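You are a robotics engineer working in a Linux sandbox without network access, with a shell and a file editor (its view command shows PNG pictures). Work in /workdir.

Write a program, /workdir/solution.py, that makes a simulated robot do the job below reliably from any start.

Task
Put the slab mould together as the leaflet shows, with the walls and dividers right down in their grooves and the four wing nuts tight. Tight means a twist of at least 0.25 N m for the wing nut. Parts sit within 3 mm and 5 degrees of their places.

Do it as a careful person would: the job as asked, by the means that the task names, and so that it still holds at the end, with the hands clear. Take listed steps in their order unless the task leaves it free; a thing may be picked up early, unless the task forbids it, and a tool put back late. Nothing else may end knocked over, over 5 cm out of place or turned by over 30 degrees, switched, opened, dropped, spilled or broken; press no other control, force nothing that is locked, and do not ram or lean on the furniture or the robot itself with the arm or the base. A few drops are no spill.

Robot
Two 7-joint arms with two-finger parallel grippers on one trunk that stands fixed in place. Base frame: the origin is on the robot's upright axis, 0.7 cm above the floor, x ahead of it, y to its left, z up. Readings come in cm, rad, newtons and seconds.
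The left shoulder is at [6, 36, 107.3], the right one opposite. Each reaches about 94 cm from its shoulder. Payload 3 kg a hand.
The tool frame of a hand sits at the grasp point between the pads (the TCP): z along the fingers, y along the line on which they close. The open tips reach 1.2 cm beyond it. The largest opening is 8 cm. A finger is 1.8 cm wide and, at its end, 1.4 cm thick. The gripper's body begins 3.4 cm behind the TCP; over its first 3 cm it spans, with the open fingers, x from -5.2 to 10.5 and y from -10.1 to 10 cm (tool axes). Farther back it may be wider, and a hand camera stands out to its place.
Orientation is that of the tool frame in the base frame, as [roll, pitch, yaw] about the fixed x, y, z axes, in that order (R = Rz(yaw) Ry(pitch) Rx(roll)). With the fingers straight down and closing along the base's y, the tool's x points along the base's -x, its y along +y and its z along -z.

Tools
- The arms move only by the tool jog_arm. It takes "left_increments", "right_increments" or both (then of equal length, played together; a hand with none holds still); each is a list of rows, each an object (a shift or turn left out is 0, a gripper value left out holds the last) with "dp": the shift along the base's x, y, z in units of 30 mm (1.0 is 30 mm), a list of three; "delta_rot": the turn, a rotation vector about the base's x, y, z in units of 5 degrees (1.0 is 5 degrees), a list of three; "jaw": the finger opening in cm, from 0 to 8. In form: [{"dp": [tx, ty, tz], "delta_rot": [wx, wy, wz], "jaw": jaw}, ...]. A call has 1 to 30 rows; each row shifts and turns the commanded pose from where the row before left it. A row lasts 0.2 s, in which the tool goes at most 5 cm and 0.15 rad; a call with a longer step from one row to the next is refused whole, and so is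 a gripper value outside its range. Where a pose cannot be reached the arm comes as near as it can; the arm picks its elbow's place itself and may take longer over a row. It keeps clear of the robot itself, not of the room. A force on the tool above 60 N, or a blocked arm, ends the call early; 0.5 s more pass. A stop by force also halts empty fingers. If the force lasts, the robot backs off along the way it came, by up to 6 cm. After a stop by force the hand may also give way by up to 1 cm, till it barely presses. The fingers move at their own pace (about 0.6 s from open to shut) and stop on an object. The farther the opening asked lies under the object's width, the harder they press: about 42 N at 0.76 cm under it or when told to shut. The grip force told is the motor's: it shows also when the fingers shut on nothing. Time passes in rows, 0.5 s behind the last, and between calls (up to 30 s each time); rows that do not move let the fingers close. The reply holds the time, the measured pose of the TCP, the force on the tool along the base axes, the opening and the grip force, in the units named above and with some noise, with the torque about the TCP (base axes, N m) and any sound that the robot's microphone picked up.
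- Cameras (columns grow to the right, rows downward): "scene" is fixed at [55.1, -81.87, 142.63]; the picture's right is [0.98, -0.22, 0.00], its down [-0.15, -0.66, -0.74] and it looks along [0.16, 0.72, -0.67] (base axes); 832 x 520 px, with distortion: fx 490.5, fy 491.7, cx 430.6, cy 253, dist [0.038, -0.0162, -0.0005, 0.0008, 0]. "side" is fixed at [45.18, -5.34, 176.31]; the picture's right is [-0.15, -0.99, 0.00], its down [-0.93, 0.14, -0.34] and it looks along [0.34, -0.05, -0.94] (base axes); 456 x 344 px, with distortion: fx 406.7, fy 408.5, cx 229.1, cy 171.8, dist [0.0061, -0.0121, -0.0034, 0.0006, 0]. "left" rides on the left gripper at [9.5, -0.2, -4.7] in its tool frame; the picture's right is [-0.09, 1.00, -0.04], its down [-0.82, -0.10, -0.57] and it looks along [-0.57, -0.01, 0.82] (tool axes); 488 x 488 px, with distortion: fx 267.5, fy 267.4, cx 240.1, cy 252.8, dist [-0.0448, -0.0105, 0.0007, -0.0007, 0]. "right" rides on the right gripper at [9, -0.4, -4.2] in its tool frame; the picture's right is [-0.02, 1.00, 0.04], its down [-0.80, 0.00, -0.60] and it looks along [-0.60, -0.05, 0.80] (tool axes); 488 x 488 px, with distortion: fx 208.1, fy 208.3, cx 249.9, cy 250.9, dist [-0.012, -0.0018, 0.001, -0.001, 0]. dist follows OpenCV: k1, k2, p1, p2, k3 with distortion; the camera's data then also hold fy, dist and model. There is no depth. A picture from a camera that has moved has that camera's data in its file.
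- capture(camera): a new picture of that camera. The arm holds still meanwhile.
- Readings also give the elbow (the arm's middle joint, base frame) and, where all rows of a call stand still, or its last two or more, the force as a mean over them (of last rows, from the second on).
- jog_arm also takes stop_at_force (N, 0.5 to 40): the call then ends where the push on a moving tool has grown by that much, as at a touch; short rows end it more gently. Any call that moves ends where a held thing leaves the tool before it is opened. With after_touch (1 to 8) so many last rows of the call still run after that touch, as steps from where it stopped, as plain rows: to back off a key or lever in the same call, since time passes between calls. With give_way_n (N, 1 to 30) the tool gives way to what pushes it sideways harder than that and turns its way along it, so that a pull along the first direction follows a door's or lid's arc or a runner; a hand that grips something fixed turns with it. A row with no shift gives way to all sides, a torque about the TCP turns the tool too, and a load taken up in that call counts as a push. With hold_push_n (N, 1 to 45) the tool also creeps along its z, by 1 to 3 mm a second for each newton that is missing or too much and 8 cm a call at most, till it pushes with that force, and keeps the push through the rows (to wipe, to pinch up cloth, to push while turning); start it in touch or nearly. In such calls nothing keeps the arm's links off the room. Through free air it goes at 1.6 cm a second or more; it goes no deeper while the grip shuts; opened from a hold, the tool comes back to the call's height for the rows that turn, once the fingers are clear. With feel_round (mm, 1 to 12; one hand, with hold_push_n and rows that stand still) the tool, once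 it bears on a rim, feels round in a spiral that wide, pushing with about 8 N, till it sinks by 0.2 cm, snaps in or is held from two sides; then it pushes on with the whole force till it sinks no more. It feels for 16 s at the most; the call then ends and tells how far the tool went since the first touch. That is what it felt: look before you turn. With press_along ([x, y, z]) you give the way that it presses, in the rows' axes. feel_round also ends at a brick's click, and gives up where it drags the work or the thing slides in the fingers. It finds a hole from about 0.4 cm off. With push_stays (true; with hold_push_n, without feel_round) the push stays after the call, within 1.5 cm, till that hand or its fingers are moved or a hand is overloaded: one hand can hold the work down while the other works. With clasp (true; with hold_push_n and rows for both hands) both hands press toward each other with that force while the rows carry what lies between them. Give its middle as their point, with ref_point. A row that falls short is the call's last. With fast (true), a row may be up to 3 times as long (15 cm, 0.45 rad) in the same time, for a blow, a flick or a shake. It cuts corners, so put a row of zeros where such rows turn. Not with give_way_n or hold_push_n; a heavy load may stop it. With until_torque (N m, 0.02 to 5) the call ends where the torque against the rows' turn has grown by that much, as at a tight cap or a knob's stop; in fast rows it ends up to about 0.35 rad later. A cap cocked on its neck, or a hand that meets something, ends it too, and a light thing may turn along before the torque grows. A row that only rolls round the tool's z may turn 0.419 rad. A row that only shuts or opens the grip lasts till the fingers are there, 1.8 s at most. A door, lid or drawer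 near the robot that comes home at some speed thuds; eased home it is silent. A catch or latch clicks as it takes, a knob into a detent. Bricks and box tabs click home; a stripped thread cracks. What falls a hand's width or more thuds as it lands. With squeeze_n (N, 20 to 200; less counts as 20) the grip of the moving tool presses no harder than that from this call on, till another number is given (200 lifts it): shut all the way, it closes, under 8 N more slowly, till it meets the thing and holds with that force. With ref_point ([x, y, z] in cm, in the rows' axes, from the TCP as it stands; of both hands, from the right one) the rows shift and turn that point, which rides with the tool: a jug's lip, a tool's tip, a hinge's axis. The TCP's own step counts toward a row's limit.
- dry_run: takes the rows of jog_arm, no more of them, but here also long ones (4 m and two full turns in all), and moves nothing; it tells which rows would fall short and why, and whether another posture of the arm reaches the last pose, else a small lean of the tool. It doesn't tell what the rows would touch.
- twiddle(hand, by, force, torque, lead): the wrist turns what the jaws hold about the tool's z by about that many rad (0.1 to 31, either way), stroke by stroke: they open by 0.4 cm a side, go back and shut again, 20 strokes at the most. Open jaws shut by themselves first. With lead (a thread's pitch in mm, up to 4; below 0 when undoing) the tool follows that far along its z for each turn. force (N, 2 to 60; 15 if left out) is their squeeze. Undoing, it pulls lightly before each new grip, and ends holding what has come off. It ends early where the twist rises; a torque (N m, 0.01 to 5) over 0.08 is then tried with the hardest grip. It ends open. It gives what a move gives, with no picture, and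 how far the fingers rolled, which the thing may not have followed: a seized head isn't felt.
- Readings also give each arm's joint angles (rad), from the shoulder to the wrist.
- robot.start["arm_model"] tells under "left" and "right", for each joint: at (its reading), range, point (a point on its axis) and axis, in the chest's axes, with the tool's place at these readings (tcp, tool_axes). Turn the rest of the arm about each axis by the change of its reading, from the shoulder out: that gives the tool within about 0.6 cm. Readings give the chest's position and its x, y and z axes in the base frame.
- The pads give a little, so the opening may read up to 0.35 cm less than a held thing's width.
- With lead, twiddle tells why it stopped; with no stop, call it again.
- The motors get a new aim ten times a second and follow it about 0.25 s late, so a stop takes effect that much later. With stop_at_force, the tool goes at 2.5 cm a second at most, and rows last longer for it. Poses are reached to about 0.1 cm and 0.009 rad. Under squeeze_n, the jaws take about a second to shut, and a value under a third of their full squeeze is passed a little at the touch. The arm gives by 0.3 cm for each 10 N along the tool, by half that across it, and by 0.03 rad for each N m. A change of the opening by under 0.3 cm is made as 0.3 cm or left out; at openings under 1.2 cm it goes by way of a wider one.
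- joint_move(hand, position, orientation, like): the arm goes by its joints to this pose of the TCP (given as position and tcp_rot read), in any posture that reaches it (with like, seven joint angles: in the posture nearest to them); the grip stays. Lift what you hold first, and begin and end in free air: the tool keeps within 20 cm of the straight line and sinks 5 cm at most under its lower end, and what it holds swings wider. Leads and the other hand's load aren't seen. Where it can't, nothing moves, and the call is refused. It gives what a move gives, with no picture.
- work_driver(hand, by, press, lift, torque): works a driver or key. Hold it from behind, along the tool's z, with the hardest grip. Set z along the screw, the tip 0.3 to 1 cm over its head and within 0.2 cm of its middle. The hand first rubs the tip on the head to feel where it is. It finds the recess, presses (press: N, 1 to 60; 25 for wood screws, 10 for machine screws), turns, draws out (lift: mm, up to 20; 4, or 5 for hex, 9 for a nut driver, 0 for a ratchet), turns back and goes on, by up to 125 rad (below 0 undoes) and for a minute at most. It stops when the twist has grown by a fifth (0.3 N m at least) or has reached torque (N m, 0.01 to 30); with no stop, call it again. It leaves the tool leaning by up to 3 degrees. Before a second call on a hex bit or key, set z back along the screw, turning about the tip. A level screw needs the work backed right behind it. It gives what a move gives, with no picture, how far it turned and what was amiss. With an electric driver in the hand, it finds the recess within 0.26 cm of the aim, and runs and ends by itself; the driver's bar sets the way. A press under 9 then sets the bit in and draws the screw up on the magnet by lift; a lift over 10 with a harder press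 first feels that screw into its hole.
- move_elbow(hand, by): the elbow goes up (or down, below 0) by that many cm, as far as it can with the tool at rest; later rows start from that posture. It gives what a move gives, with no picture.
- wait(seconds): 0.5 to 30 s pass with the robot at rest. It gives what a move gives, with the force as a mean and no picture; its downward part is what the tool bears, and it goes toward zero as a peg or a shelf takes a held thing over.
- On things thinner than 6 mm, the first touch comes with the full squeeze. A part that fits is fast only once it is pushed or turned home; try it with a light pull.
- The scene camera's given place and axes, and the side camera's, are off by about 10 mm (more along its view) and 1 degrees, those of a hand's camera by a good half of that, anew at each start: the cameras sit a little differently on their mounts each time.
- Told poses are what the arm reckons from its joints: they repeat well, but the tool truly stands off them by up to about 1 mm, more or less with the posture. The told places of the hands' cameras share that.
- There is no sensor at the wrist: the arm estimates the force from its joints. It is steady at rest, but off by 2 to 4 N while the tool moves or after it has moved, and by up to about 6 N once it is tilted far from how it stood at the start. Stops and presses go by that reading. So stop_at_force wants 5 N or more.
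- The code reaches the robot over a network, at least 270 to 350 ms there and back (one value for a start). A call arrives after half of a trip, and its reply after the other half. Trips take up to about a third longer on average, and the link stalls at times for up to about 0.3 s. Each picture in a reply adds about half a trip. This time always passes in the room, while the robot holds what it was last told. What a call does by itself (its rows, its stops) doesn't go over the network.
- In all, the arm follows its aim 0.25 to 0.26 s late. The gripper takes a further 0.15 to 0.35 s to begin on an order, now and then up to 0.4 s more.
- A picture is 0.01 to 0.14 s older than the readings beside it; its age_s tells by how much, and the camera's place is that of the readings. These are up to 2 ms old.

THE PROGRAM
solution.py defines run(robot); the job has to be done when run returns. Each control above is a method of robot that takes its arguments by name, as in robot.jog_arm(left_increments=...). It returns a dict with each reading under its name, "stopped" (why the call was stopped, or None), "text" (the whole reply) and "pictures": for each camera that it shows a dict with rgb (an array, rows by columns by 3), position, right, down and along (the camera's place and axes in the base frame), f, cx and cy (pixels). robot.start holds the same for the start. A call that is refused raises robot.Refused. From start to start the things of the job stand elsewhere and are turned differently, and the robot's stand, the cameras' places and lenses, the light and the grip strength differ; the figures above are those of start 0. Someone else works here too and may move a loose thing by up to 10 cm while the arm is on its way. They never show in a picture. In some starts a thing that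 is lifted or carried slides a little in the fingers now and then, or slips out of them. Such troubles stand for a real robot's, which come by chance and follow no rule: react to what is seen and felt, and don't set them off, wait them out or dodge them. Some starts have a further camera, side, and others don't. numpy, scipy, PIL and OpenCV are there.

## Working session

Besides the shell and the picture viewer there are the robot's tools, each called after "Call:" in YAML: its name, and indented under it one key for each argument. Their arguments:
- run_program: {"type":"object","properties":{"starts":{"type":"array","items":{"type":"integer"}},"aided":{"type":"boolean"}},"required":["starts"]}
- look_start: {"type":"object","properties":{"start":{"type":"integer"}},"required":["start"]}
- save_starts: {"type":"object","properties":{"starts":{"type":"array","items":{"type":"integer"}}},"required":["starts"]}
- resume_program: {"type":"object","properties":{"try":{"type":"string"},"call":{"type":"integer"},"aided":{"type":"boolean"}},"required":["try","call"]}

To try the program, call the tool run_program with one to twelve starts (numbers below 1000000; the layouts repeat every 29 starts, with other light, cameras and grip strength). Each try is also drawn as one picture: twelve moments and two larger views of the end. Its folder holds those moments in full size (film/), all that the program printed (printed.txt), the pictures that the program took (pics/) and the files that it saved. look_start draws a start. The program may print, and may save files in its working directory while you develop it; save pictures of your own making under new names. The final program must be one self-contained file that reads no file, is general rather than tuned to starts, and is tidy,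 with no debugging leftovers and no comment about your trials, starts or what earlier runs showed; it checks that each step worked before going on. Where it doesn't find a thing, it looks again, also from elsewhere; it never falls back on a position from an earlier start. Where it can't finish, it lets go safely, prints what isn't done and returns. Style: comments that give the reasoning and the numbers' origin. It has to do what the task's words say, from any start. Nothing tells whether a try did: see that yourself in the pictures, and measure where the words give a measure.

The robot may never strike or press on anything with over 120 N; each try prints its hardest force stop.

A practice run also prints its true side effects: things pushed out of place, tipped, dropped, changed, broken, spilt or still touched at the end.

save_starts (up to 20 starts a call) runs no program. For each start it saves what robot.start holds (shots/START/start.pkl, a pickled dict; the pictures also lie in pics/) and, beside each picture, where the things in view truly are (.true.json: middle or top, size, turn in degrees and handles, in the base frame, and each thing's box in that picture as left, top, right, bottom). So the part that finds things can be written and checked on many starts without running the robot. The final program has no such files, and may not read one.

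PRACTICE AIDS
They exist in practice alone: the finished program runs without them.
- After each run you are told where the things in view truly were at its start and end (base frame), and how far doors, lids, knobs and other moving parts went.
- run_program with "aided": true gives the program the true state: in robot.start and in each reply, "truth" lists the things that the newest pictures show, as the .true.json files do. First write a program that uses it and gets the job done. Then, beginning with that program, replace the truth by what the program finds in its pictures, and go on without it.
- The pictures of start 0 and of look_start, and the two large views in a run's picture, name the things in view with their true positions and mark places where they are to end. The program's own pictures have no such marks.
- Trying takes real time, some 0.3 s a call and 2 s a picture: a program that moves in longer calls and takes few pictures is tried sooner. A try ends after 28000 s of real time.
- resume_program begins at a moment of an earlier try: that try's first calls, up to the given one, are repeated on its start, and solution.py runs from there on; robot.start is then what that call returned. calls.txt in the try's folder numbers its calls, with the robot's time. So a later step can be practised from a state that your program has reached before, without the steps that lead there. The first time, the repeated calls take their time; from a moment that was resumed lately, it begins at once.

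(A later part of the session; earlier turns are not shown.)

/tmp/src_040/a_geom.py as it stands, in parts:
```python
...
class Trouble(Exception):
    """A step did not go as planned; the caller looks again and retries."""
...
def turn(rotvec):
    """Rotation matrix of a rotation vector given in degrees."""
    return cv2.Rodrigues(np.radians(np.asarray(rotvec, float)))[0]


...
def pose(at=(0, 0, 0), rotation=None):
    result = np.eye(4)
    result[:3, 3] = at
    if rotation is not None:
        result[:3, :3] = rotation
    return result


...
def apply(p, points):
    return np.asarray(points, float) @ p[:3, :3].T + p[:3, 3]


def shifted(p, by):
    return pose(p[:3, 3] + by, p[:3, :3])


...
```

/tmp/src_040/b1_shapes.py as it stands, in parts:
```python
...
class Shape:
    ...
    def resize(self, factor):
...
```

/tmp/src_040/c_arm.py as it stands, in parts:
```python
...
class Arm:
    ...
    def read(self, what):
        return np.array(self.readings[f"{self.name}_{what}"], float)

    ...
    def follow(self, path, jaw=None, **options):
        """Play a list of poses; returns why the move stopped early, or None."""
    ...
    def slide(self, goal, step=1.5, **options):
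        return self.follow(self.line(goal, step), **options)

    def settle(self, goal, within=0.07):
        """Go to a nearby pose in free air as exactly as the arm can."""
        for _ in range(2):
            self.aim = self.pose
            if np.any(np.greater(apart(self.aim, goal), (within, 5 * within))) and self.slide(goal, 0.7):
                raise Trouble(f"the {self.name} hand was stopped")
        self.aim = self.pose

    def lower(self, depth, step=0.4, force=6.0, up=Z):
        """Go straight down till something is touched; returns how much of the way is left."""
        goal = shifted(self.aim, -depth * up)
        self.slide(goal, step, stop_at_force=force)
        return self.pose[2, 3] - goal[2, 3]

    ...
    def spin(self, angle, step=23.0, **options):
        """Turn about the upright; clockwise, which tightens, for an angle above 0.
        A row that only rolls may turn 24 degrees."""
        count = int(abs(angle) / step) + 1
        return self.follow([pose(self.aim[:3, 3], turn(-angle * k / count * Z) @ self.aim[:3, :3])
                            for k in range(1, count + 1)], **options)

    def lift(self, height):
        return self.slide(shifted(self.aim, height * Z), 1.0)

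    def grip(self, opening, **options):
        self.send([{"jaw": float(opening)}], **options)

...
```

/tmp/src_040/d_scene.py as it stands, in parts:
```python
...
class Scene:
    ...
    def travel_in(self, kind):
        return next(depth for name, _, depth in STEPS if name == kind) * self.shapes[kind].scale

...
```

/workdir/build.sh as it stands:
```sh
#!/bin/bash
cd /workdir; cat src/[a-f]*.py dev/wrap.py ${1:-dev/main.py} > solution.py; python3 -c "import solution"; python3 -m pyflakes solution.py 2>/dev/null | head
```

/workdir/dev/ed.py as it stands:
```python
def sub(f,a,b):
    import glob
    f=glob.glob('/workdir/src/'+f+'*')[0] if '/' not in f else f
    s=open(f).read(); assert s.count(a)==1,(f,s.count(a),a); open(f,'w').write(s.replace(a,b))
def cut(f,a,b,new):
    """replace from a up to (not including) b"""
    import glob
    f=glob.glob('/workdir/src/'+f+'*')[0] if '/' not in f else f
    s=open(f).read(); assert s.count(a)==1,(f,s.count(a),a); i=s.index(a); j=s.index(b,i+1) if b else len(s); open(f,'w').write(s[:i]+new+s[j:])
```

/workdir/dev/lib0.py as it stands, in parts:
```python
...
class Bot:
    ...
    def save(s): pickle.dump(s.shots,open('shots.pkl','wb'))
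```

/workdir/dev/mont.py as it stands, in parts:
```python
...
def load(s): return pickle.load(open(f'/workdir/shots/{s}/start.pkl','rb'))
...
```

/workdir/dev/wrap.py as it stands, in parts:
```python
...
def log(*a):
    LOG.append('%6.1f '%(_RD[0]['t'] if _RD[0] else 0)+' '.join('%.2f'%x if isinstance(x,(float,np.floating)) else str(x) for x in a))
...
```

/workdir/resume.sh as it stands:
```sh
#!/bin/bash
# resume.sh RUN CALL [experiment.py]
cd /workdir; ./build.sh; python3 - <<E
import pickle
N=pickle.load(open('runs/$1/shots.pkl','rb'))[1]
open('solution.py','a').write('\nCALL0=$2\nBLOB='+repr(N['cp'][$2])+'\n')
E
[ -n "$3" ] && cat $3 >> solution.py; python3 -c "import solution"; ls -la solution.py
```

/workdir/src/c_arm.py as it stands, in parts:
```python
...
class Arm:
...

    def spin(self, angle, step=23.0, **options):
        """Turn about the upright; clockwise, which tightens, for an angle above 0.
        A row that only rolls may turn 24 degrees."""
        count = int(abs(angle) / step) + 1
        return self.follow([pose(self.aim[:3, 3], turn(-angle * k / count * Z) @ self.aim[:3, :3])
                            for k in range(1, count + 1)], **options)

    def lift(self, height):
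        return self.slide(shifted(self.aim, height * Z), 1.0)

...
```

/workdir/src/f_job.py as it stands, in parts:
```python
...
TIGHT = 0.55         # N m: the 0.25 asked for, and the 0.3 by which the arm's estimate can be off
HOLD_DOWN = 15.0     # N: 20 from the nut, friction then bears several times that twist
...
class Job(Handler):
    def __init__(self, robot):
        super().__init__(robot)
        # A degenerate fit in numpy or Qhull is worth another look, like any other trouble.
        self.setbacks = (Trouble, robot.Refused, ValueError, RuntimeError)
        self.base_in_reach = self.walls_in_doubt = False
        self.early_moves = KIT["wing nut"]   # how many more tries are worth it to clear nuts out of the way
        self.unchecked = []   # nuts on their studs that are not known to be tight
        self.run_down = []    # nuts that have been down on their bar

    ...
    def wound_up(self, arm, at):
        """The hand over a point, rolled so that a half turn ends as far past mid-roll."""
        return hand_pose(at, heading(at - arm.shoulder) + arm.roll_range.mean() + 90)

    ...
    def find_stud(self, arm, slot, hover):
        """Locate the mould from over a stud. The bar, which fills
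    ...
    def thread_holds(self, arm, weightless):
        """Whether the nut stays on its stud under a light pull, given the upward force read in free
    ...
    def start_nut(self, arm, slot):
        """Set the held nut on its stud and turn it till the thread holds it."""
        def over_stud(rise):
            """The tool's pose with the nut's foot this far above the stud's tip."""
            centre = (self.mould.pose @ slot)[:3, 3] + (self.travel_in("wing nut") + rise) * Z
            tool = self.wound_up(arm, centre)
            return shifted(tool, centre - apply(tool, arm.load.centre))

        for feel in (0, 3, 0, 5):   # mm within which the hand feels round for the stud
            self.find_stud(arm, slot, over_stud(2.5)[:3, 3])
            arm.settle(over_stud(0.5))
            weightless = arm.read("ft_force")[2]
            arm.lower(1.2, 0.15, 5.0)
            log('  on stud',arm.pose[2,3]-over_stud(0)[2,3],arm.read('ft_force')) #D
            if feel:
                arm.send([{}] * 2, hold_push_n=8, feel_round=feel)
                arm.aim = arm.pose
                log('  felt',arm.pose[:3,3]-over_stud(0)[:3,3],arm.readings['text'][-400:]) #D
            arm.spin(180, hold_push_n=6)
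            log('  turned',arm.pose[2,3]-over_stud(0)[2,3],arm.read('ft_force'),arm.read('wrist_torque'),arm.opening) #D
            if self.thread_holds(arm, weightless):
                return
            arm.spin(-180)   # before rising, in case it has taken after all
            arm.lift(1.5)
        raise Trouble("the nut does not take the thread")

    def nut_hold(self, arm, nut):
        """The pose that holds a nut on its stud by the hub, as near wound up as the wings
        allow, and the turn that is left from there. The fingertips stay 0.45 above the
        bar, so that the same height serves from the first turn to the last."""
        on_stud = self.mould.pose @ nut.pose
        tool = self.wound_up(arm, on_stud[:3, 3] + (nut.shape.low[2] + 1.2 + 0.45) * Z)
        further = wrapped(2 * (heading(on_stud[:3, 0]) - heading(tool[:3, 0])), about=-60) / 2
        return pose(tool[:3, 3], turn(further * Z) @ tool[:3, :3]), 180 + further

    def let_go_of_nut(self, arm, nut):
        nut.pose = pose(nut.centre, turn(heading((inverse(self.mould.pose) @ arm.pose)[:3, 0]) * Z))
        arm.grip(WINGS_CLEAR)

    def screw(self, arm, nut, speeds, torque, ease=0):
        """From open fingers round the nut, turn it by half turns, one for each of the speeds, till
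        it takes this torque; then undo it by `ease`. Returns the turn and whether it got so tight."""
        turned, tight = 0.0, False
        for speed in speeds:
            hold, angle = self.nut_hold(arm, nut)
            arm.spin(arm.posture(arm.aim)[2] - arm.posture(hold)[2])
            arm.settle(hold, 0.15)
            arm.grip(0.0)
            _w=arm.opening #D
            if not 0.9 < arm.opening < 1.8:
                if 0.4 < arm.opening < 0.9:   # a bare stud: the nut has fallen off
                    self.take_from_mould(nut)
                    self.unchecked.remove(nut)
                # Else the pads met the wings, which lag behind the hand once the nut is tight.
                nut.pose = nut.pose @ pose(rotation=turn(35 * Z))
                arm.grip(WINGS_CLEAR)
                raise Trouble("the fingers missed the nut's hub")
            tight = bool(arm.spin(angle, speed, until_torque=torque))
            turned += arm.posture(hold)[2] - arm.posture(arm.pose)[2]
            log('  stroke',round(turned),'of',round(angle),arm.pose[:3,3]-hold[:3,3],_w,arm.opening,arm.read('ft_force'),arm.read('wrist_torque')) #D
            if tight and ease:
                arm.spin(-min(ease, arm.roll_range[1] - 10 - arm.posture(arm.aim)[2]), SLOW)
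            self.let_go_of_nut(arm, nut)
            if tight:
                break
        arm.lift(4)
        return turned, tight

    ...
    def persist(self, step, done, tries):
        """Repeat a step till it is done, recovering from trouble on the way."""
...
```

```bash
cd /workdir && sed -n 366,412p runs/046_start336/log.txt | grep -v "^chest\|^right_\|^left_\|elbow" | cut -c1-190; python3 - <<'EOF'
import pickle,numpy as np
np.set_printoptions(precision=2,suppress=True)
N=pickle.load(open('runs/046_start336/shots.pkl','rb'))[1]
for c in N['calls']:
    if 1446<c[1]<1502 or 2120<c[1]<2140:
        print(c[0],round(c[1],1),c[2],c[3],c[4],(c[5] or '')[:60],np.array(c[6])[:3,3] if np.ndim(c[6])==2 else np.array(c[6]),c[9],np.array(c[10]))
EOF
```

```text
1397.6   found wing nut (array([71.69, 21.29, 77.26]), 96, array([0., 0., 1.]))
1424.9 board [-0.07  0.05] 0.00 [0.65, 0.6, 0.55] [72.34 28.2 ]
1424.9 update [('wing nu', 1.0), ('wing nu', 0.99)]
1424.9 nut fit 0.64 (array([ 0.16,  0.05, -0.16]), array([0., 0., 1.]))
1424.9 pick left wing nut [71.8 21.3 77.7] y-89 tilt0 off [0.  0.  0.6] open 2.84 cost 3.31
1429.5   there 0.94 opening 2.81
1433.7   left -0.06 grip 1.32 span 1.44 dz -0.05 [-1.   0.1  2. ]
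1443.0 mould [0.14 0.04 0.03] [0.61, 0.56] 0.68 tilt [0.16 0.14] 0.02
1443.0   stud [-0.06  0.04  0.02] 0.77
1449.3   STOP left stopped in row 8 (left hand): the force on the tool changed by as much as was asked; the commanded pose now lies on the row's line [-1.1  0.5  2.1] 
1449.3   on stud -0.07 [-1.1  0.5  2.1]
1452.3   turned -0.06 [-3.5 -0.4  7.2] [-0.05  0.17  0.15] 1.33
1454.3   pulled 0.60 0.26 1.80 1.33
1455.9   pulled 0.90 0.50 2.00 1.33
1457.4   pulled 1.20 0.82 2.00 1.33
1475.0 mould [ 0.   -0.01 -0.01] [0.67, 0.62] 0.69 tilt [0.17 0.04] 0.01
1475.0   stud [-0.03  0.06 -0.01] 0.87
1481.0   STOP left stopped in row 6 (left hand): the force on the tool changed by as much as was asked; the commanded pose now lies on the row's line [-1.5  0.1  3.3] 
1481.0   on stud 0.07 [-1.5  0.1  3.3]
1487.6   STOP left stopped in row 2 (left hand): it sank and bears again, or is held from two sides; the commanded pose is now the measured one [-1.7 -0.2  2. ] 
1487.6   felt [ 0.07  0.09 -0.61] 0.826, -0.393]
left joints allow a turn about the tool's z of: [4.712, -1.571]
the left tool went since the first touch: [-0.01, 0.06, -0.65]
stopped in row 2 (left hand): it sank and bears again, or is held from two sides; the commanded pose is now the measured one
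1490.6   turned -0.66 [-6.2 -1.5  6.7] [-0.07  0.11  0.14] 1.30
1492.7   pulled 0.60 0.15 3.70 1.30
1493.8   STOP left stopped in row 2 (left hand): the force on the tool passed its limit at 60 N (the readings are from after the stop); the commanded [-0.6  2.4  0. ] 
1493.8   pulled 0.90 0.28 1.80 1.30
1496.7   pulled 1.20 1.25 2.60 1.30
1514.1 mould [0.24 0.12 0.04] [0.63, 0.58] 0.66 tilt [ 0.1  -0.14] 0.05
1514.1   stud [ 0.04  0.18 -0.06] 0.72
1520.6   STOP left stopped in row 8 (left hand): the force on the tool changed by as much as was asked; the commanded pose now lies on the row's line [-1.1  0.7  1.6] 
1520.6   on stud -0.22 [-1.1  0.7  1.6]
1523.7   turned -0.27 [-5.8  0.3  5. ] [ 0.09 -0.06  0.12] 1.30
1525.8   pulled 0.60 0.02 9.40 1.30
1536.7   stroke 181 of 180 [ 0.03 -0.02 -0.03] 1.32 1.32 [-0.8  2.6  0.1] [-0.27 -0.05  0.15]
1545.6   stroke 360 of 179 [-0.07 -0.08  0.01] 1.32 1.32 [-5.  -1.   1.6] [ 0.06 -0.09  0.21]
1553.6   stroke 541 of 180 [0.05 0.03 0.07] 1.32 1.32 [-1.   2.9  1.1] [0.05 0.01 0.15]
1561.7   stroke 720 of 179 [0.04 0.02 0.02] 1.32 1.32 [-0.6 -0.7  0.2] [0.12 0.01 0.1 ]
1569.9   stroke 901 of 180 [0.02 0.01 0.02] 1.32 1.32 [-0.4  0.4 -0.4] [0.   0.01 0.15]
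1579.1   stroke 1080 of 179 [0.01 0.02 0.01] 1.31 1.30 [ 0.5 -0.6 -1.7] [0.05 0.01 0.02]
1588.2   stroke 1261 of 180 [0.02 0.   0.06] 1.30 1.30 [-0.5  0.7  0.7] [-0.06  0.05  0.09]
1591.4 CHECKPOINT 697 ('wing nut',) cpu 160
1604.6 update [('wing nu', 1.0)]
627 1447.0 left 1 {}  [76.84  9.23 85.41] 1.32 [-1.2 -0.3  0.9]
628 1449.3 left 9 {'stop_at_force': 5.0} stopped in row 8 (left hand): the force on the tool changed  [76.88  9.24 84.85] 1.32 [-1.1  0.5  2.1]
629 1452.3 left 8 {'hold_push_n': 6}  [76.73  9.03 84.86] 1.33 [-3.5 -0.4  7.2]
630 1454.3 left 6 {'stop_at_force': 20}  [76.8   9.28 85.12] 1.33 [ 0.7  0.3 -0.9]
631 1455.9 left 4 {'stop_at_force': 20}  [76.8   9.28 85.36] 1.33 [ 0.9 -0.4 -1.1]
632 1457.4 left 3 {'stop_at_force': 20}  [76.8   9.29 85.68] 1.33 [ 0.8  0.5 -1.1]
633 1459.8 left 8 {'stop_at_force': 20}  [76.78  9.28 84.89] 1.33 [-0.6  0.   1.8]
634 1462.3 left 8 {}  [76.86  9.28 84.86] 1.33 [-1.2  0.8  1.2]
635 1463.5 left 2 {}  [76.81  9.31 86.41] 1.33 [-0.8  1.5  0.1]
636 1464.7 left 1 {}  [76.83  9.3  87.39] 1.33 [-1.1  1.4  0.2]
637 1470.7 left 26 {}  [76.83  9.21 87.37] 1.3 [-0.9  0.4  1. ]
639 1473.0 left 4 {}  [76.82  9.21 87.42] 1.3 [-1.2  1.4  1. ]
641 1475.0 left 4 {}  [76.79  9.23 87.39] 1.3 [0.6 0.7 0.4]
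643 1477.9 left 3 {}  [76.79  9.26 85.43] 1.3 [-1.5  0.4  1.8]
644 1478.9 left 1 {}  [76.79  9.28 85.42] 1.3 [-1.4 -0.6  1.8]
645 1481.0 left 9 {'stop_at_force': 5.0} stopped in row 6 (left hand): the force on the tool changed  [76.82  9.28 85.  ] 1.3 [-1.5  0.1  3.3]
646 1487.6 left 2 {'hold_push_n': 8, 'feel_round': 3} stopped in row 2 (left hand): it sank and bears again, or is [76.86  9.36 84.32] 1.3 [-1.7 -0.2  2. ]
647 1490.6 left 8 {'hold_push_n': 6}  [76.72  9.17 84.27] 1.3 [-6.2 -1.5  6.7]
648 1492.7 left 6 {'stop_at_force': 20}  [76.71  9.2  84.42] 1.3 [-4.6 -2.6 -1.9]
649 1493.8 left 4 {'stop_at_force': 20} stopped in row 2 (left hand): the force on the tool passed i [76.89  9.43 84.55] 1.3 [-0.6  2.4  0. ]
650 1496.7 left 10 {'stop_at_force': 20}  [76.7   8.99 85.52] 1.3 [-1.3  0.2 -0.8]
651 1499.1 left 8 {'stop_at_force': 20}  [76.7   8.94 84.85] 1.3 [-3.   0.8  3.7]
652 1501.5 left 8 {}  [76.67  8.99 84.85] 1.3 [-1.2  1.3  3.1]
919 2120.8 left 1 {}  [77.01  9.39 88.21] 4.8 [-0.4  0.4  0.9]
920 2121.8 left 1 {}  [77.11  9.41 88.23] 4.8 [-0.4  0.5  0.7]
921 2124.8 left 11 {'stop_at_force': 6.0}  [77.08  9.43 84.24] 4.8 [-0.3  0.7  0.7]
922 2125.8 left 1 {}  [77.08  9.42 84.25] 4.8 [-0.3  0.6  0.6]
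923 2127.4 left 1 {} stopped in row 1 (right hand): the force on the tool passed  [77.17  9.36 84.27] 1.3 [-0.1  0.2  0.3]
924 2134.2 left 30 {'until_torque': 0.55}  [77.2   9.41 84.24] 1.3 [-1.7  0.3  0.1]
925 2138.0 left 15 {'until_torque': 0.55}  [77.23  9.4  84.21] 1.3 [-0.6  0.2  0.9]
926 2139.4 left 1 {}  [77.23  9.4  84.21] 4.79 [-0.4  0.5  0.9]
```

```bash
cd /workdir; grep -n "NUT" runs/046_start336/log.txt | cut -c1-120 | head -5; cat > /tmp/e.py <<'EOF'
exec(open('dev/ed.py').read())
cut('c_','    def spin(self, angle, step=23.0, **options):','    def lift(','''    def spin(self, angle, step=23.0, sway=0.0, **options):
        """Turn about the upright; clockwise, which tightens, for an angle above 0. With `sway` the
        tool spirals out so far and back meanwhile. A row that only rolls may turn 24 degrees."""
        shares = np.linspace(0, 1, int(abs(angle) / step) + 2)[1:]
        return self.follow([pose(self.aim[:3, 3] + sway * np.sin(np.pi * share) * turn(1440 * share * Z)[:, 0],
                                 turn(-angle * share * Z) @ self.aim[:3, :3]) for share in shares], **options)

''')
EOF
python3 /tmp/e.py; cat > dev/x11.py <<'EOF'
class _Done(Exception): pass
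def experiment(J):
    def start_nut(arm, slot):
        self=J
        def over_stud(rise):
            centre = (self.mould.pose @ slot)[:3, 3] + (self.travel_in("wing nut") + rise) * Z
            tool = self.wound_up(arm, centre)
            return shifted(tool, centre - apply(tool, arm.load.centre))
        for off,method in TRIALS:
            self.find_stud(arm, slot, over_stud(2.5)[:3, 3])
            arm.settle(shifted(over_stud(0.5),(*off,0)))
            w = arm.read("ft_force")[2]
            arm.lower(1.2, 0.15, 5.0)
            z0=arm.pose[2,3]-over_stud(0)[2,3]
            if method=='plain': arm.spin(180, hold_push_n=6)
            elif method=='slow': arm.spin(180, 6.1, hold_push_n=6)
            else: arm.spin(180, 6.1, method, hold_push_n=6)
            p=arm.pose[:3,3]-over_stud(0)[:3,3]; f=arm.read('ft_force')
            ok=self.thread_holds(arm, w)
            log('TRIAL',off,method,ok,z0,p,f)
            arm.spin(-220)
            if ok:
                z=arm.pose[2,3]
                arm.slide(shifted(arm.aim,1.0*Z),0.15,stop_at_force=20)
                log('   free?',w-arm.read('ft_force')[2],arm.pose[2,3]-z)
                if w-arm.read('ft_force')[2]>4.5:
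                    arm.lower(1.0); arm.grip(4.8); raise _Done()
            arm.lift(1.5)
        raise _Done()
    J.start_nut=start_nut
    try: J.persist(J.next_step,lambda:False,4)
    except _Done: pass
TRIALS=[((0.3,0),'plain'),((0.3,0),0.25),((0,0.3),'plain'),((0,0.3),0.25),((-0.3,0),'plain'),((-0.3,0),0.25),((0,-0.3),'plain'),((0,-0.3),0.25),((0,0),0.25),((0,0),'slow')]
EOF
./resume.sh 040_start322 450 dev/x11.py
```

```text
484:1985.8 NUT [-11. -10.] right 860 True [-0.2  0.2 15. ] [ 0.03 -0.03  0.02]
498:2088.1 NUT [-11.  10.] left 800 True [-2.1 -3.5 14.4] [ 0.09 -0.01  0.01]
514:2194.8 NUT [11. 10.] left 851 True [ 0.9 -0.6  0.5] [ 0.05 -0.01  0.03]
529:2309.3 NUT [ 11. -10.] right 924 True [-4.1  2.2 14.3] [ 0.03 -0.05  0.  ]
540:2371.5 NUT [-11. -10.] right 206 True [-5.1  1.2 14.6] [ 0.   -0.03  0.  ]
-rw-r--r-- 1 agent agent 375450 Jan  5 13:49 solution.py
```

Call:
resume_program:
  try: "040_start322"
  call: 450

```text
start 322: the program ran to its end; ended at 1052 s after 0 calls; force stops 0; side effects: none; picture: runs/047_start322/film.png
truly, at the start (base frame, cm): slab mould base middle [77.9, -3.8, 78.2], turned -175.0 degrees; long mould wall middle [75.5, 34.1, 77.0], turned -166.0 degrees; short mould wall middle [83.7, 25.5, 77.0], turned -166.0 degrees; long white divider middle [72.3, -25.3, 76.7], turned -165.0 degrees; short blue divider middle [74.4, -33.3, 76.7], turned -166.0 degrees; clamp bar middle [75.5, -41.5, 74.9], turned -169.0 degrees; long mould wall middle [76.7, 29.3, 77.0], turned -166.0 degrees; short mould wall middle [84.9, 20.8, 77.0], turned 14.0 degrees; long white divider middle [74.8, -28.4, 76.7], turned -170.0 degrees; short blue divider middle [75.4, -37.2, 76.7], turned -165.0 degrees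; clamp bar middle [85.9, -43.3, 74.9], turned -167.0 degrees; wing nut middle [71.3, 21.4, 75.3], turned 105.0 degrees; wing nut middle [73.5, 15.6, 75.0], turned 132.0 degrees; wing nut middle [67.3, 23.4, 75.3], turned -107.0 degrees; wing nut middle [64.7, 14.5, 75.0], turned 41.0 degrees; wall board middle [77.4, 26.5, 74.6], turned -76.0 degrees
truly, at the end (base frame, cm): slab mould base middle [66.1, -5.8, 78.2], turned -165.0 degrees; long mould wall middle [68.2, -13.6, 77.9], turned 15.0 degrees; short mould wall middle [76.7, -2.9, 77.9], turned 105.0 degrees; long white divider middle [65.4, -3.4, 78.2], turned -165.0 degrees; short blue divider middle [62.6, -6.8, 78.2], turned -75.0 degrees; clamp bar middle [55.4, -8.6, 81.3], turned -75.0 degrees; long mould wall middle [63.9, 2.1, 77.9], turned -165.0 degrees; short mould wall middle [55.4, -8.7, 77.9], turned -75.0 degrees; long white divider middle [66.7, -8.3, 78.2], turned -165.0 degrees; short blue divider middle [69.4, -4.9, 78.2], turned -75.0 degrees; clamp bar middle [76.7, -2.8, 81.3], turned -75.0 degrees; wing nut middle [71.3, 21.4, 75.3], turned 105.0 degrees; wing nut middle [73.6, 15.5, 75.0], turned 132.0 degrees; wing nut middle [58.0, -18.4, 83.3], turned 8.0 degrees; wing nut middle [64.6, 14.5, 75.0], turned 41.0 degrees; divider board middle [74.8, -34.8, 74.6], turned -75.0 degrees
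```

```bash
cd /workdir; tail -12 runs/047_start322/log.txt | cut -c1-200
```

```text
                                  ~~~~~~~~~~^^^
  File "solution.py", line 2831, in experiment
    try: J.persist(J.next_step,lambda:False,4)
         ~~~~~~~~~^^^^^^^^^^^^^^^^^^^^^^^^^^^^
  File "solution.py", line 2658, in persist
    checkpoint(self,(next((k for k in KIT if self.slots(k)),'tighten'),) if self.base_in_reach else step.__name__) #D
    ~~~~~~~~~~^^^^^^^^^^^^^^^^^^^^^^^^^^^^^^^^^^^^^^^^^^^^^^^^^^^^^^^^^^^^^^^^^^^^^^^^^^^^^^^^^^^^^^^^^^^^^^^^^^^^
  File "solution.py", line 2774, in checkpoint
    NOTES.setdefault('cp',{})[CALLS[0]]=zlib.compress(_pickle.dumps(st)); log('CHECKPOINT',CALLS[0],tag,'cpu %.0f'%_time.process_time())
                                                      ~~~~~~~~~~~~~^^^^
AttributeError: Can't get local object 'experiment.<locals>.start_nut'
```

```bash
cd /workdir && sed -i 's/    try: J.persist(J.next_step,lambda:False,4)/    try:\n        for _ in range(3): J.next_step()/' dev/x11.py && ./resume.sh 040_start322 450 dev/x11.py
```

```text
-rw-r--r-- 1 agent agent 375453 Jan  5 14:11 solution.py
```

Call:
resume_program:
  try: "040_start322"
  call: 450

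```text
start 322: the program ran to its end; ended at 1450 s after 191 calls; force stops 0; side effects: slab nut0 is still touched; picture: runs/048_start322/film.png
truly, at the start (base frame, cm): slab mould base middle [77.9, -3.8, 78.2], turned -175.0 degrees; long mould wall middle [75.5, 34.1, 77.0], turned -166.0 degrees; short mould wall middle [83.7, 25.5, 77.0], turned -166.0 degrees; long white divider middle [72.3, -25.3, 76.7], turned -165.0 degrees; short blue divider middle [74.4, -33.3, 76.7], turned -166.0 degrees; clamp bar middle [75.5, -41.5, 74.9], turned -169.0 degrees; long mould wall middle [76.7, 29.3, 77.0], turned -166.0 degrees; short mould wall middle [84.9, 20.8, 77.0], turned 14.0 degrees; long white divider middle [74.8, -28.4, 76.7], turned -170.0 degrees; short blue divider middle [75.4, -37.2, 76.7], turned -165.0 degrees; clamp bar middle [85.9, -43.3, 74.9], turned -167.0 degrees; wing nut middle [71.3, 21.4, 75.3], turned 105.0 degrees; wing nut middle [73.5, 15.6, 75.0], turned 132.0 degrees; wing nut middle [67.3, 23.4, 75.3], turned -107.0 degrees; wing nut middle [64.7, 14.5, 75.0], turned 41.0 degrees; wall board middle [77.4, 26.5, 74.6], turned -76.0 degrees
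truly, at the end (base frame, cm): slab mould base middle [65.3, -5.3, 78.2], turned -166.0 degrees; long mould wall middle [67.3, -13.2, 77.9], turned 14.0 degrees; short mould wall middle [76.0, -2.6, 77.9], turned 104.0 degrees; long white divider middle [64.7, -2.9, 78.2], turned -165.0 degrees; short blue divider middle [61.8, -6.3, 78.2], turned -76.0 degrees; clamp bar middle [54.6, -8.0, 81.3], turned -76.0 degrees; long mould wall middle [63.3, 2.5, 77.9], turned -166.0 degrees; short mould wall middle [54.6, -8.1, 77.9], turned -76.0 degrees; long white divider middle [65.9, -7.9, 78.2], turned -166.0 degrees; short blue divider middle [68.7, -4.5, 78.2], turned -76.0 degrees; clamp bar middle [76.0, -2.6, 81.3], turned -76.0 degrees; wing nut middle [52.6, 2.1, 85.2], turned -124.0 degrees; wing nut middle [73.6, 15.5, 75.0], turned 132.0 degrees; wing nut middle [57.1, -17.8, 83.3], turned 7.0 degrees; wing nut middle [64.6, 14.5, 75.0], turned 41.0 degrees; wall board middle [77.4, 26.5, 74.6], turned -76.0 degrees
```

```bash
cd /workdir; grep "TRIAL\|free?\|stud \|mould\|pulled" runs/048_start322/log.txt | cut -c1-110 | sed 's/\] \[0.[0-9]*, .*/]/'
```

```text
1090.9 mould [ 0.01  0.   -0.01]
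1090.9   stud [-0.02  0.17 -0.11] 0.71
1102.8   pulled 0.60 0.29 0.40 1.34
1104.4   pulled 0.90 0.55 -0.10 1.34
1105.8   pulled 1.20 0.87 0.30 1.34
1108.2 TRIAL (0.3, 0) plain False -0.38 [ 0.43 -0.16 -0.66] [ 0.3 -1.9  3. ]
1125.9 mould [-0.   -0.19  0.01]
1125.9   stud [-0.03  0.2  -0.1 ] 0.67
1141.5   pulled 0.60 0.23 -2.70 1.34
1143.1   pulled 0.90 0.50 -1.10 1.34
1144.5   pulled 1.20 0.84 -0.20 1.34
1147.0 TRIAL (0.3, 0) 0.25 False -0.74 [ 0.32 -0.19 -0.87] [-1.6 -3.4  6.6]
1164.7 mould [ 0.01 -0.19 -0.  ]
1164.7   stud [-0.03  0.21 -0.08] 0.72
1175.1   pulled 0.60 0.14 -1.20 1.34
1176.7   pulled 0.90 0.45 -0.20 1.34
1178.2   pulled 1.20 0.78 -0.30 1.34
1180.6 TRIAL (0, 0.3) plain False -0.64 [ 0.07  0.15 -0.87] [ 2.4 -1.6  4.9]
1198.2 mould [-0.04 -0.15 -0.01]
1198.2   stud [-0.03  0.21 -0.09] 0.71
1213.6   pulled 0.60 0.23 1.00 1.34
1215.2   pulled 0.90 0.52 1.30 1.34
1216.7   pulled 1.20 0.87 1.40 1.34
1219.1 TRIAL (0, 0.3) 0.25 False -0.69 [ 0.16  0.21 -0.86] [ 0.8 -3.2  4.5]
1236.9 mould [-0.03 -0.28  0.01]
1236.9   stud [-0.03  0.2  -0.09] 0.69
1248.3   pulled 0.60 0.23 0.80 1.32
1250.0   pulled 0.90 0.31 3.50 1.34
1251.4   pulled 1.20 0.41 9.20 1.34
1253.8 TRIAL (-0.3, 0) plain True -0.68 [-0.26  0.03 -1.13] [-6.1  5.1  6.8]
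1258.8    free? -1.00 0.80
1273.7 mould [-0.19 -0.05  0.  ]
1273.7   stud [-0.01  0.24 -0.03] 0.65
1289.2   pulled 0.60 0.15 0.70 1.37
1290.8   pulled 0.90 0.46 2.50 1.37
1292.2   pulled 1.20 0.74 2.70 1.37
1294.6 TRIAL (-0.3, 0) 0.25 False -0.69 [-0.3   0.01 -0.84] [-3.5  0.3  7.1]
1312.1 mould [-0.23  0.19 -0.01]
1312.1   stud [-0.06  0.12 -0.08] 0.77
1323.7   pulled 0.60 0.28 -1.20 1.37
1325.3   pulled 0.90 0.60 -0.60 1.37
1326.7   pulled 1.20 0.88 -0.10 1.37
1329.2 TRIAL (0, -0.3) plain False -0.62 [-0.1  -0.32 -0.9 ] [-4.1  0.4  6.3]
1346.4 mould [ 0.03 -0.06  0.01]
1346.4   stud [ 0.02 -0.07 -0.1 ] 0.64
1361.2   pulled 0.60 0.01 0.90 1.37
1363.9   pulled 0.90 0.87 1.20 1.37
1365.3   pulled 1.20 1.11 1.30 1.37
1367.8 TRIAL (0, -0.3) 0.25 False -0.63 [-0.74 -0.42 -1.11] [-18.3   4.2   7.3]
1386.2 mould [-0.05  0.04  0.01]
1386.2   stud [-0.04  0.13 -0.05] 0.75
1402.4   pulled 0.60 0.28 1.50 1.34
1404.0   pulled 0.90 0.54 1.20 1.34
1405.5   pulled 1.20 0.92 0.90 1.34
1407.9 TRIAL (0, 0) 0.25 False -0.75 [-0.26 -0.39 -0.89] [-6.6 -4.7  4.3]
1425.7 mould [-0.21 -0.08 -0.03]
1425.7   stud [ 0.04  0.14 -0.  ] 0.78
1440.2   pulled 0.60 0.14 2.50 1.37
1441.8   pulled 0.90 0.50 3.40 1.37
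1443.2   pulled 1.20 0.84 2.70 1.37
1445.6 TRIAL (0, 0) slow False -0.73 [-0.26 -0.33 -1.16] [-9.9 -2.8  8.9]
```

```bash
cd /workdir && ls runs/048_start322/pics | grep png | tr '\n' ' ' | cut -c1-700; python3 - <<'EOF'
from PIL import Image
import glob
f=sorted(glob.glob('runs/048_start322/pics/*left*.png'))
f=f[-30:]
sel=f[0::3]
W=Image.new('RGB',(5*300,2*300))
for k,p in enumerate(sel):
    im=Image.open(p).convert('RGB'); w,h=im.size
    W.paste(im.crop((w//2-75,int(h*0.27)-75,w//2+75,int(h*0.27)+75)).resize((300,300),Image.LANCZOS),(300*(k%5),300*(k//5)))
W.save('/tmp/nuts.png')
EOF
```

```text
507_left.png 509_left.png 511_left.png 515_left.png 520_left.png 522_left.png 524_left.png 539_left.png 541_left.png 543_left.png 557_left.png 559_left.png 562_left.png 575_left.png 577_left.png 579_left.png 594_left.png 596_left.png 598_left.png 613_left.png 615_left.png 617_left.png 632_left.png 634_left.png 636_left.png 650_left.png 652_left.png 654_left.png 669_left.png 671_left.png 673_left.png 687_left.png 689_left.png 691_left.png 
```

View /tmp/nuts.png

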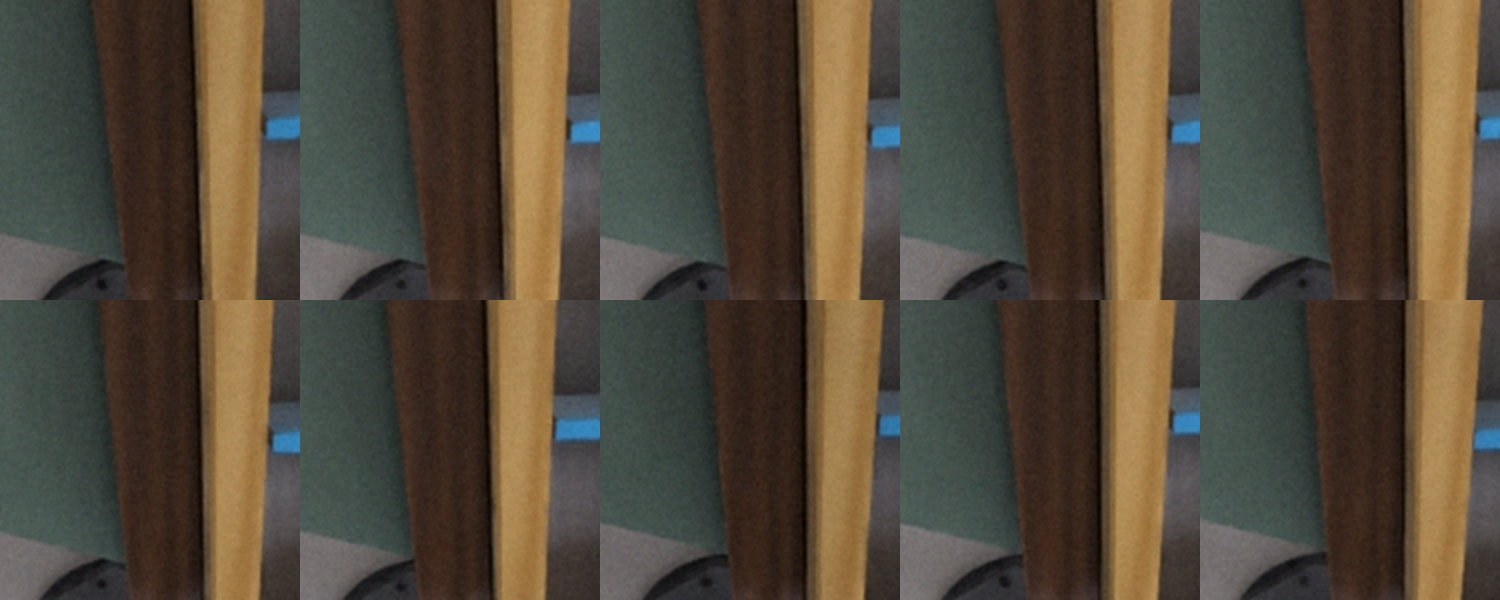

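```bash
cd /workdir && python3 - <<'EOF'
from PIL import Image
import glob
f=sorted(glob.glob('runs/048_start322/pics/*left*.png'))[-30:]
sel=f[0::3]
W=Image.new('RGB',(5*260,2*300))
for k,p in enumerate(sel):
    im=Image.open(p).convert('RGB'); w,h=im.size
    W.paste(im.crop((w//2-55,h-165,w//2+75,h-15)).resize((260,300),Image.LANCZOS),(260*(k%5),300*(k//5)))
W.save('/tmp/nuts.png'); print(w,h)
EOF
```

```text
488 488
```

View /tmp/nuts.png

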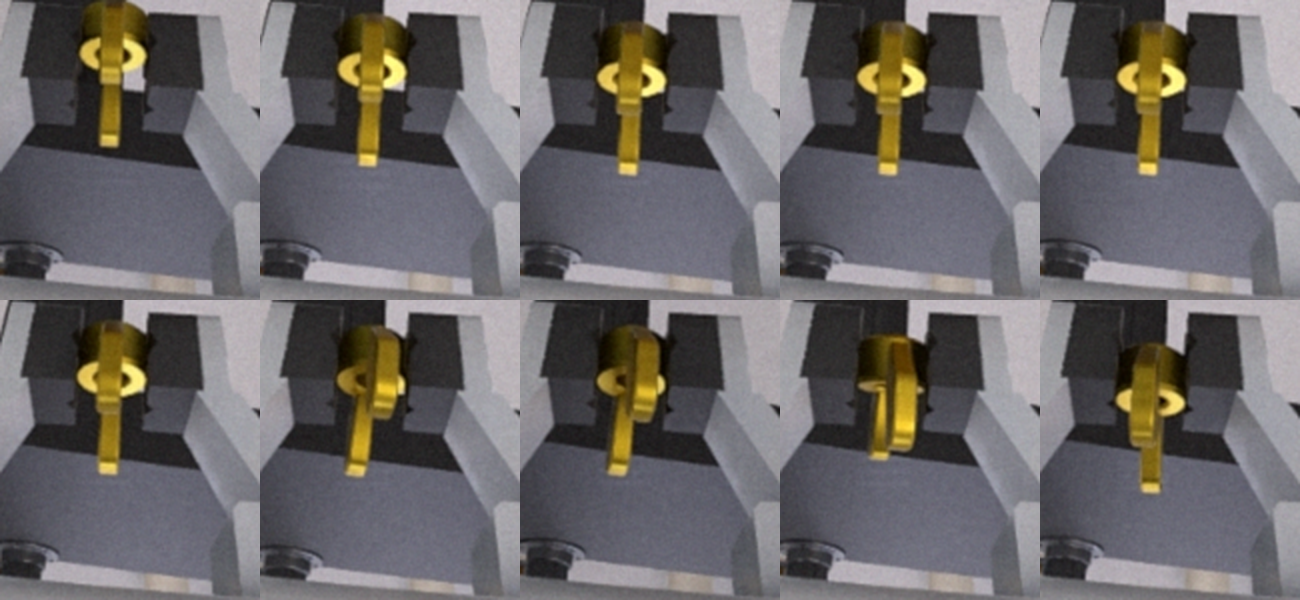

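```bash
cd /workdir && cp /tmp/src_040/c_arm.py src/c_arm.py && cat > /tmp/e.py <<'EOF'
exec(open('dev/ed.py').read())
cut('f_','        for feel in (0, 3, 0, 5):','    def nut_hold(','''        self.find_stud(arm, slot, over_stud(2.5)[:3, 3])
        # The thread takes from about 0.2 off. After two misses the aim is in doubt, and the tries go round it.
        arm.settle(shifted(over_stud(0.5), 0.15 * (self.misses > 1) * turn(135 * self.misses * Z)[:, 0]))
        weightless = arm.read("ft_force")[2]
        arm.lower(1.2, 0.15, 5.0)
        log('  on stud',arm.pose[2,3]-over_stud(0)[2,3],arm.read('ft_force')) #D
        arm.spin(180, hold_push_n=6)
        log('  turned',arm.pose[2,3]-over_stud(0)[2,3],arm.read('ft_force'),arm.read('wrist_torque'),arm.opening) #D
        self.misses = 0 if self.thread_holds(arm, weightless) else self.misses + 1
        if self.misses:   # a miss shifts the nut in the fingers, so it has to be gripped anew
            arm.spin(-180)   # before rising, in case it has taken after all
            arm.lift(2)
            raise Trouble("the nut did not take the thread")

''')
sub('f_','''        self.unchecked = []   # nuts''','''        self.misses = 0       # how many times running a nut has failed to take its thread
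        self.unchecked = []   # nuts''')
sub('f_','''                raise Trouble("the fingers missed the nut's hub")
''','''                raise Trouble("the fingers missed the nut's hub")
            if torque == TIGHT and arm.other.read("ft_force")[2] < HOLD_DOWN / 2:   # a jolt ends its push
                self.let_go_of_nut(arm, nut)
                raise Trouble("the other hand no longer holds the mould down")
''')
EOF
python3 /tmp/e.py; cat > dev/x12.py <<'EOF'
def experiment(J):
    n=len(J.placed); bad=[(0.3,0,0),(0,-0.35,0)]
    old=Job.find_stud
    def find_stud(self,*a):
        old(self,*a)
        if bad: self.mould.pose=shifted(self.mould.pose,bad.pop(0))
    Job.find_stud=find_stud
    J.persist(J.next_step,lambda:len(J.placed)>n,6)
EOF
./resume.sh 040_start322 450 dev/x12.py
```

```text
-rw-r--r-- 1 agent agent 374250 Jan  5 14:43 solution.py
```

Call:
resume_program:
  try: "040_start322"
  call: 450

```text
start 322: the program ran to its end; ended at 1541 s after 214 calls; force stops 0; side effects: slab nut1 on the floor; picture: runs/049_start322/film.png
truly, at the start (base frame, cm): slab mould base middle [77.9, -3.8, 78.2], turned -175.0 degrees; long mould wall middle [75.5, 34.1, 77.0], turned -166.0 degrees; short mould wall middle [83.7, 25.5, 77.0], turned -166.0 degrees; long white divider middle [72.3, -25.3, 76.7], turned -165.0 degrees; short blue divider middle [74.4, -33.3, 76.7], turned -166.0 degrees; clamp bar middle [75.5, -41.5, 74.9], turned -169.0 degrees; long mould wall middle [76.7, 29.3, 77.0], turned -166.0 degrees; short mould wall middle [84.9, 20.8, 77.0], turned 14.0 degrees; long white divider middle [74.8, -28.4, 76.7], turned -170.0 degrees; short blue divider middle [75.4, -37.2, 76.7], turned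 -165.0 degrees; clamp bar middle [85.9, -43.3, 74.9], turned -167.0 degrees; wing nut middle [71.3, 21.4, 75.3], turned 105.0 degrees; wing nut middle [73.5, 15.6, 75.0], turned 132.0 degrees; wing nut middle [67.3, 23.4, 75.3], turned -107.0 degrees; wing nut middle [64.7, 14.5, 75.0], turned 41.0 degrees; wall board middle [77.4, 26.5, 74.6], turned -76.0 degrees
truly, at the end (base frame, cm): slab mould base middle [66.9, -6.4, 78.2], turned -160.0 degrees; long mould wall middle [69.8, -14.0, 77.9], turned 20.0 degrees; short mould wall middle [77.3, -2.5, 77.9], turned 110.0 degrees; long white divider middle [66.1, -4.0, 78.2], turned -159.0 degrees; short blue divider middle [63.7, -7.7, 78.2], turned -70.0 degrees; clamp bar middle [56.6, -10.3, 81.3], turned -70.0 degrees; long mould wall middle [64.1, 1.2, 77.9], turned -160.0 degrees; short mould wall middle [56.6, -10.3, 77.9], turned -70.0 degrees; long white divider middle [67.9, -8.8, 78.2], turned -159.0 degrees; short blue divider middle [70.4, -5.2, 78.2], turned -70.0 degrees; clamp bar middle [77.3, -2.5, 81.3], turned -69.0 degrees; wing nut middle [53.1, -0.8, 83.2], turned -19.0 degrees; wing nut middle [-6.1, 60.1, 0.1], turned 145.0 degrees; wing nut middle [60.1, -19.7, 83.3], turned 13.0 degrees; wing nut middle [64.7, 14.5, 75.0], turned 41.0 degrees; wall board middle [77.5, 26.5, 74.6], turned -76.0 degrees
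Trying again: the nut did not take the thread
Trying again: the nut did not take the thread
```

```bash
cd /workdir; grep -v "stroke\|elbow\|board\|free spots" runs/049_start322/log.txt | sed 's/stopped in row.*row.s li[ne]*//' | cut -c1-170
```

```text
   0.0 CHECKPOINT 450 ('wing nut',) cpu 0
1069.5 update [('wing nu', 1.0), ('wing nu', 1.0), ('wing nu', 1.0)]
1069.5 nut fit 0.79 (array([ 0.05,  0.01, -0.12]), array([0., 0., 1.]))
1069.5 pick left wing nut [71.4 21.4 75.7] y-76 tilt0 off [0.   0.   0.37] open 2.87 cost 1.71
1073.7   there 1.00 opening 2.88
1078.0   left -0.01 grip 1.34 span 1.47 dz -0.02 [-1.4  0.7 -2.3]
1088.4 mould [ 0.02 -0.02 -0.01] [0.65, 0.6] 0.66 tilt [ 0.11 -0.11] 0.01
1088.4   stud [-0.02  0.2  -0.08] 0.70
1095.1   STOP left  [ 0.   0.  -3.6] 
1095.1   on stud -0.35 [ 0.   0.  -3.6]
1098.2   turned -0.54 [ 0.2 -5.2  4.5] [0.15 0.16 0.14] 1.34
1100.3   pulled 0.60 0.23 -3.10 1.34
1101.9   pulled 0.90 0.50 -3.00 1.34
1103.4   pulled 1.20 0.86 -2.70 1.34
1109.7 TROUBLE the nut did not take the thread
1109.7 CHECKPOINT 478 ('wing nut',) cpu 3
1120.5   STOP left  [ 0.1 -1.1 -2.8] 
1120.5   set down [71.5 21.4 75.5] y-76 tilt0 left -0.22 [ 0.1 -1.1 -2.8]
1139.1 update [('wing nu', 1.0), ('wing nu', 1.0), ('wing nu', 1.0)]
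1139.1 nut fit 0.78 (array([ 0.11, -0.01,  0.  ]), array([0., 0., 1.]))
1139.1 pick left wing nut [71.5 21.4 75.7] y-74 tilt0 off [0.   0.   0.37] open 2.87 cost 5.71
1145.6   there 1.00 opening 2.90
1150.0   left 0.02 grip 1.34 span 1.47 dz 0.03 [ 1.2 -1.5 -2.2]
1160.2 mould [-0.3  -0.09 -0.  ] [0.64, 0.59] 0.65 tilt [ 0.15 -0.15] 0.01
1160.2   stud [-0.03  0.21 -0.06] 0.75
1166.6   STOP left  [-0.2  0.4 -1.7] 
1166.6   on stud -0.35 [-0.2  0.4 -1.7]
1169.7   turned -0.40 [-5.9 -3.5  7.7] [0.05 0.38 0.05] 1.34
1171.7   pulled 0.60 0.20 -0.30 1.34
1173.3   pulled 0.90 0.51 1.60 1.34
1174.8   pulled 1.20 0.80 1.30 1.34
1179.3   STOP left stopped in row 7 (left hand): the held thing left the tool; the commanded pose is now the measured one [-1.5  1.9 -2.4] 
1180.8 TROUBLE the nut did not take the thread
1180.8 CHECKPOINT 514 ('wing nut',) cpu 6
1261.7 mould [ 0.71 -0.72 -0.04] [0.25, 0.59] 0.74 tilt [ 0.19 -0.25] -0.04
1261.7 update [('wing nu', 0.98), ('wing nu', 0.99)]
1261.7   found wing nut None
1282.8 update [('wing nu', 1.0), ('wing nu', 1.0)]
1282.8   found wing nut None
1297.3 update [('wing nu', 1.0), ('wing nu', 1.0)]
1297.3   found wing nut None
1297.3 nut fit 0.82 (array([ 0.13, -0.05, -0.03]), array([0.18, 0.98, 0.  ]))
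1297.3 aside wing nut to [71.43 22.05 75.55] [0.08 0.42 0.91] [71.7 22.6 76.2] y60 tilt55
1297.3 pick left wing nut [73.9 15.8 75.9] y-137 tilt10 off [0.15 0.81 0.3 ] open 4.93 cost 3.91
1302.3   there 1.00 opening 4.90
1307.0   STOP left  [ 1.   1.1 -3.9] 
1309.4   left 0.03 grip 3.36 span 3.53 dz -0.24 [ 0.9  1.  -4.3]
1323.6   STOP left  [ 0.2  0.  -2.4] 
1323.6   set down [71.6 22.4 76.3] y60 tilt55 left 0.03 [ 0.2  0.  -2.4]
1327.7 CHECKPOINT 574 ('wing nut',) cpu 22
1407.7 mould [ 0.   -0.   -0.01] [0.66, 0.6] 0.74 tilt [ 0.22 -0.27] -0.05
1407.7 update [('wing nu', 0.98), ('wing nu', 1.0)]
1407.7   found wing nut None
1432.3 update [('wing nu', 1.0), ('wing nu', 0.97)]
1432.3   found wing nut None
1432.3 nut fit 0.78 (array([0.23, 0.33, 0.06]), array([0., 0., 1.]))
1432.3 pick left wing nut [71.8 22.7 75.8] y-21 tilt0 off [0.   0.   0.37] open 2.87 cost 1.71
1438.2   there 1.00 opening 2.88
1442.8   left -0.03 grip 1.32 span 1.47 dz -0.00 [-2.  -0.4 -1.8]
1458.1 mould [0.03 0.07 0.09] [0.62, 0.56] 0.69 tilt [ 0.23 -0.39] 0.04
1458.1   stud [-0.02  0.24 -0.07] 0.43
1463.2   STOP left  [-3.6 -1.4 -0.7] 
1463.2   on stud 0.61 [-3.6 -1.4 -0.7]
1466.2   turned 0.92 [-20.5  10.4   6.7] [ 0.25 -0.02  0.15] 1.34
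1468.3   pulled 0.60 0.47 18.20 1.34
1473.8   STOP left None [-2.1 -1.  -1.9] ['heard: thud, thud']
```

```bash
cd /workdir && python3 - <<'EOF'
import pickle,numpy as np
np.set_printoptions(precision=2,suppress=True)
for run,lo,hi in (('048_start322',1090,1300),('049_start322',1160,1182)):
    N=pickle.load(open(f'runs/{run}/shots.pkl','rb'))[1]
    z=None; out=[]
    for c in N['calls']:
        if lo<c[1]<hi and c[2]=='left':
            p=np.array(c[6])[:3,3]
            out.append('%s%+.2f:%.1f%s'%('\nPUSH ' if 'hold_push_n' in c[4] else '',0 if z is None else p[2]-z,c[10][2],'' if c[9]>1.1 else '(w%.2f)'%c[9])); z=p[2]
    print(' '.join(out)); print()
EOF
```

```text
+0.00:-3.4 -2.04:-3.9 +0.00:-3.3 -0.85:-3.3 
PUSH -0.28:3.0 +0.29:-3.7 +0.26:-3.2 +0.32:-3.6 -0.70:-1.0 -0.06:-2.4 +1.48:-3.3 +1.57:-3.6 +0.03:-3.7 +0.02:-3.9 -0.07:-2.0 +0.04:-3.3 -1.97:-2.8 -0.13:-2.8 -1.16:-1.0 
PUSH -0.13:6.6 +0.23:-0.1 +0.27:-1.7 +0.34:-2.6 -0.78:-2.2 +0.00:-3.4 +1.46:-2.6 +1.82:-3.0 +0.02:-3.3 +0.01:-3.3 +0.01:-3.3 -0.01:-2.2 -2.00:-4.1 -1.14:-2.1 
PUSH -0.23:4.9 +0.14:-2.9 +0.31:-3.9 +0.33:-3.8 -0.78:-1.1 +0.00:-0.8 +1.46:-3.6 +1.95:-3.8 -0.04:-4.0 -0.01:-4.4 +0.06:-2.7 +0.00:-2.7 -2.09:-1.8 +0.02:-1.5 -1.19:-2.1 
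PUSH -0.17:4.5 +0.23:-2.5 +0.29:-2.8 +0.35:-2.9 -0.80:-2.2 -0.05:-3.6 +1.50:-4.8 +1.78:-3.5 +0.06:-3.7 +0.00:-3.7 +0.04:-3.6 -0.02:-2.4 -2.04:-2.2 -0.02:-3.9 -1.14:-2.2 
PUSH -0.45:6.8 +0.23:-4.7 +0.08:-7.4 +0.10:-13.1 -0.15:1.3 +0.06:0.7 +0.80:-2.9 +1.49:-2.5 +1.05:-4.5 -0.03:-3.4 -0.01:-3.4 +0.05:-2.0 -0.01:-0.4 -2.06:-1.5 +0.03:-1.1 -1.19:-1.2 
PUSH -0.15:7.1 +0.15:-1.8 +0.31:-3.6 +0.28:-3.8 -0.69:-2.1 -0.07:1.2 +1.48:-3.8

+0.00:-2.7 -1.87:-2.9 -0.09:-2.9 -0.81:-1.7 
PUSH -0.05:7.7 +0.20:-2.6 +0.31:-4.5 +0.29:-4.2 -0.74:-1.6 -0.02:-2.4(w0.00) +1.94:-2.1(w0.00) -0.02:-1.9(w0.00)
```

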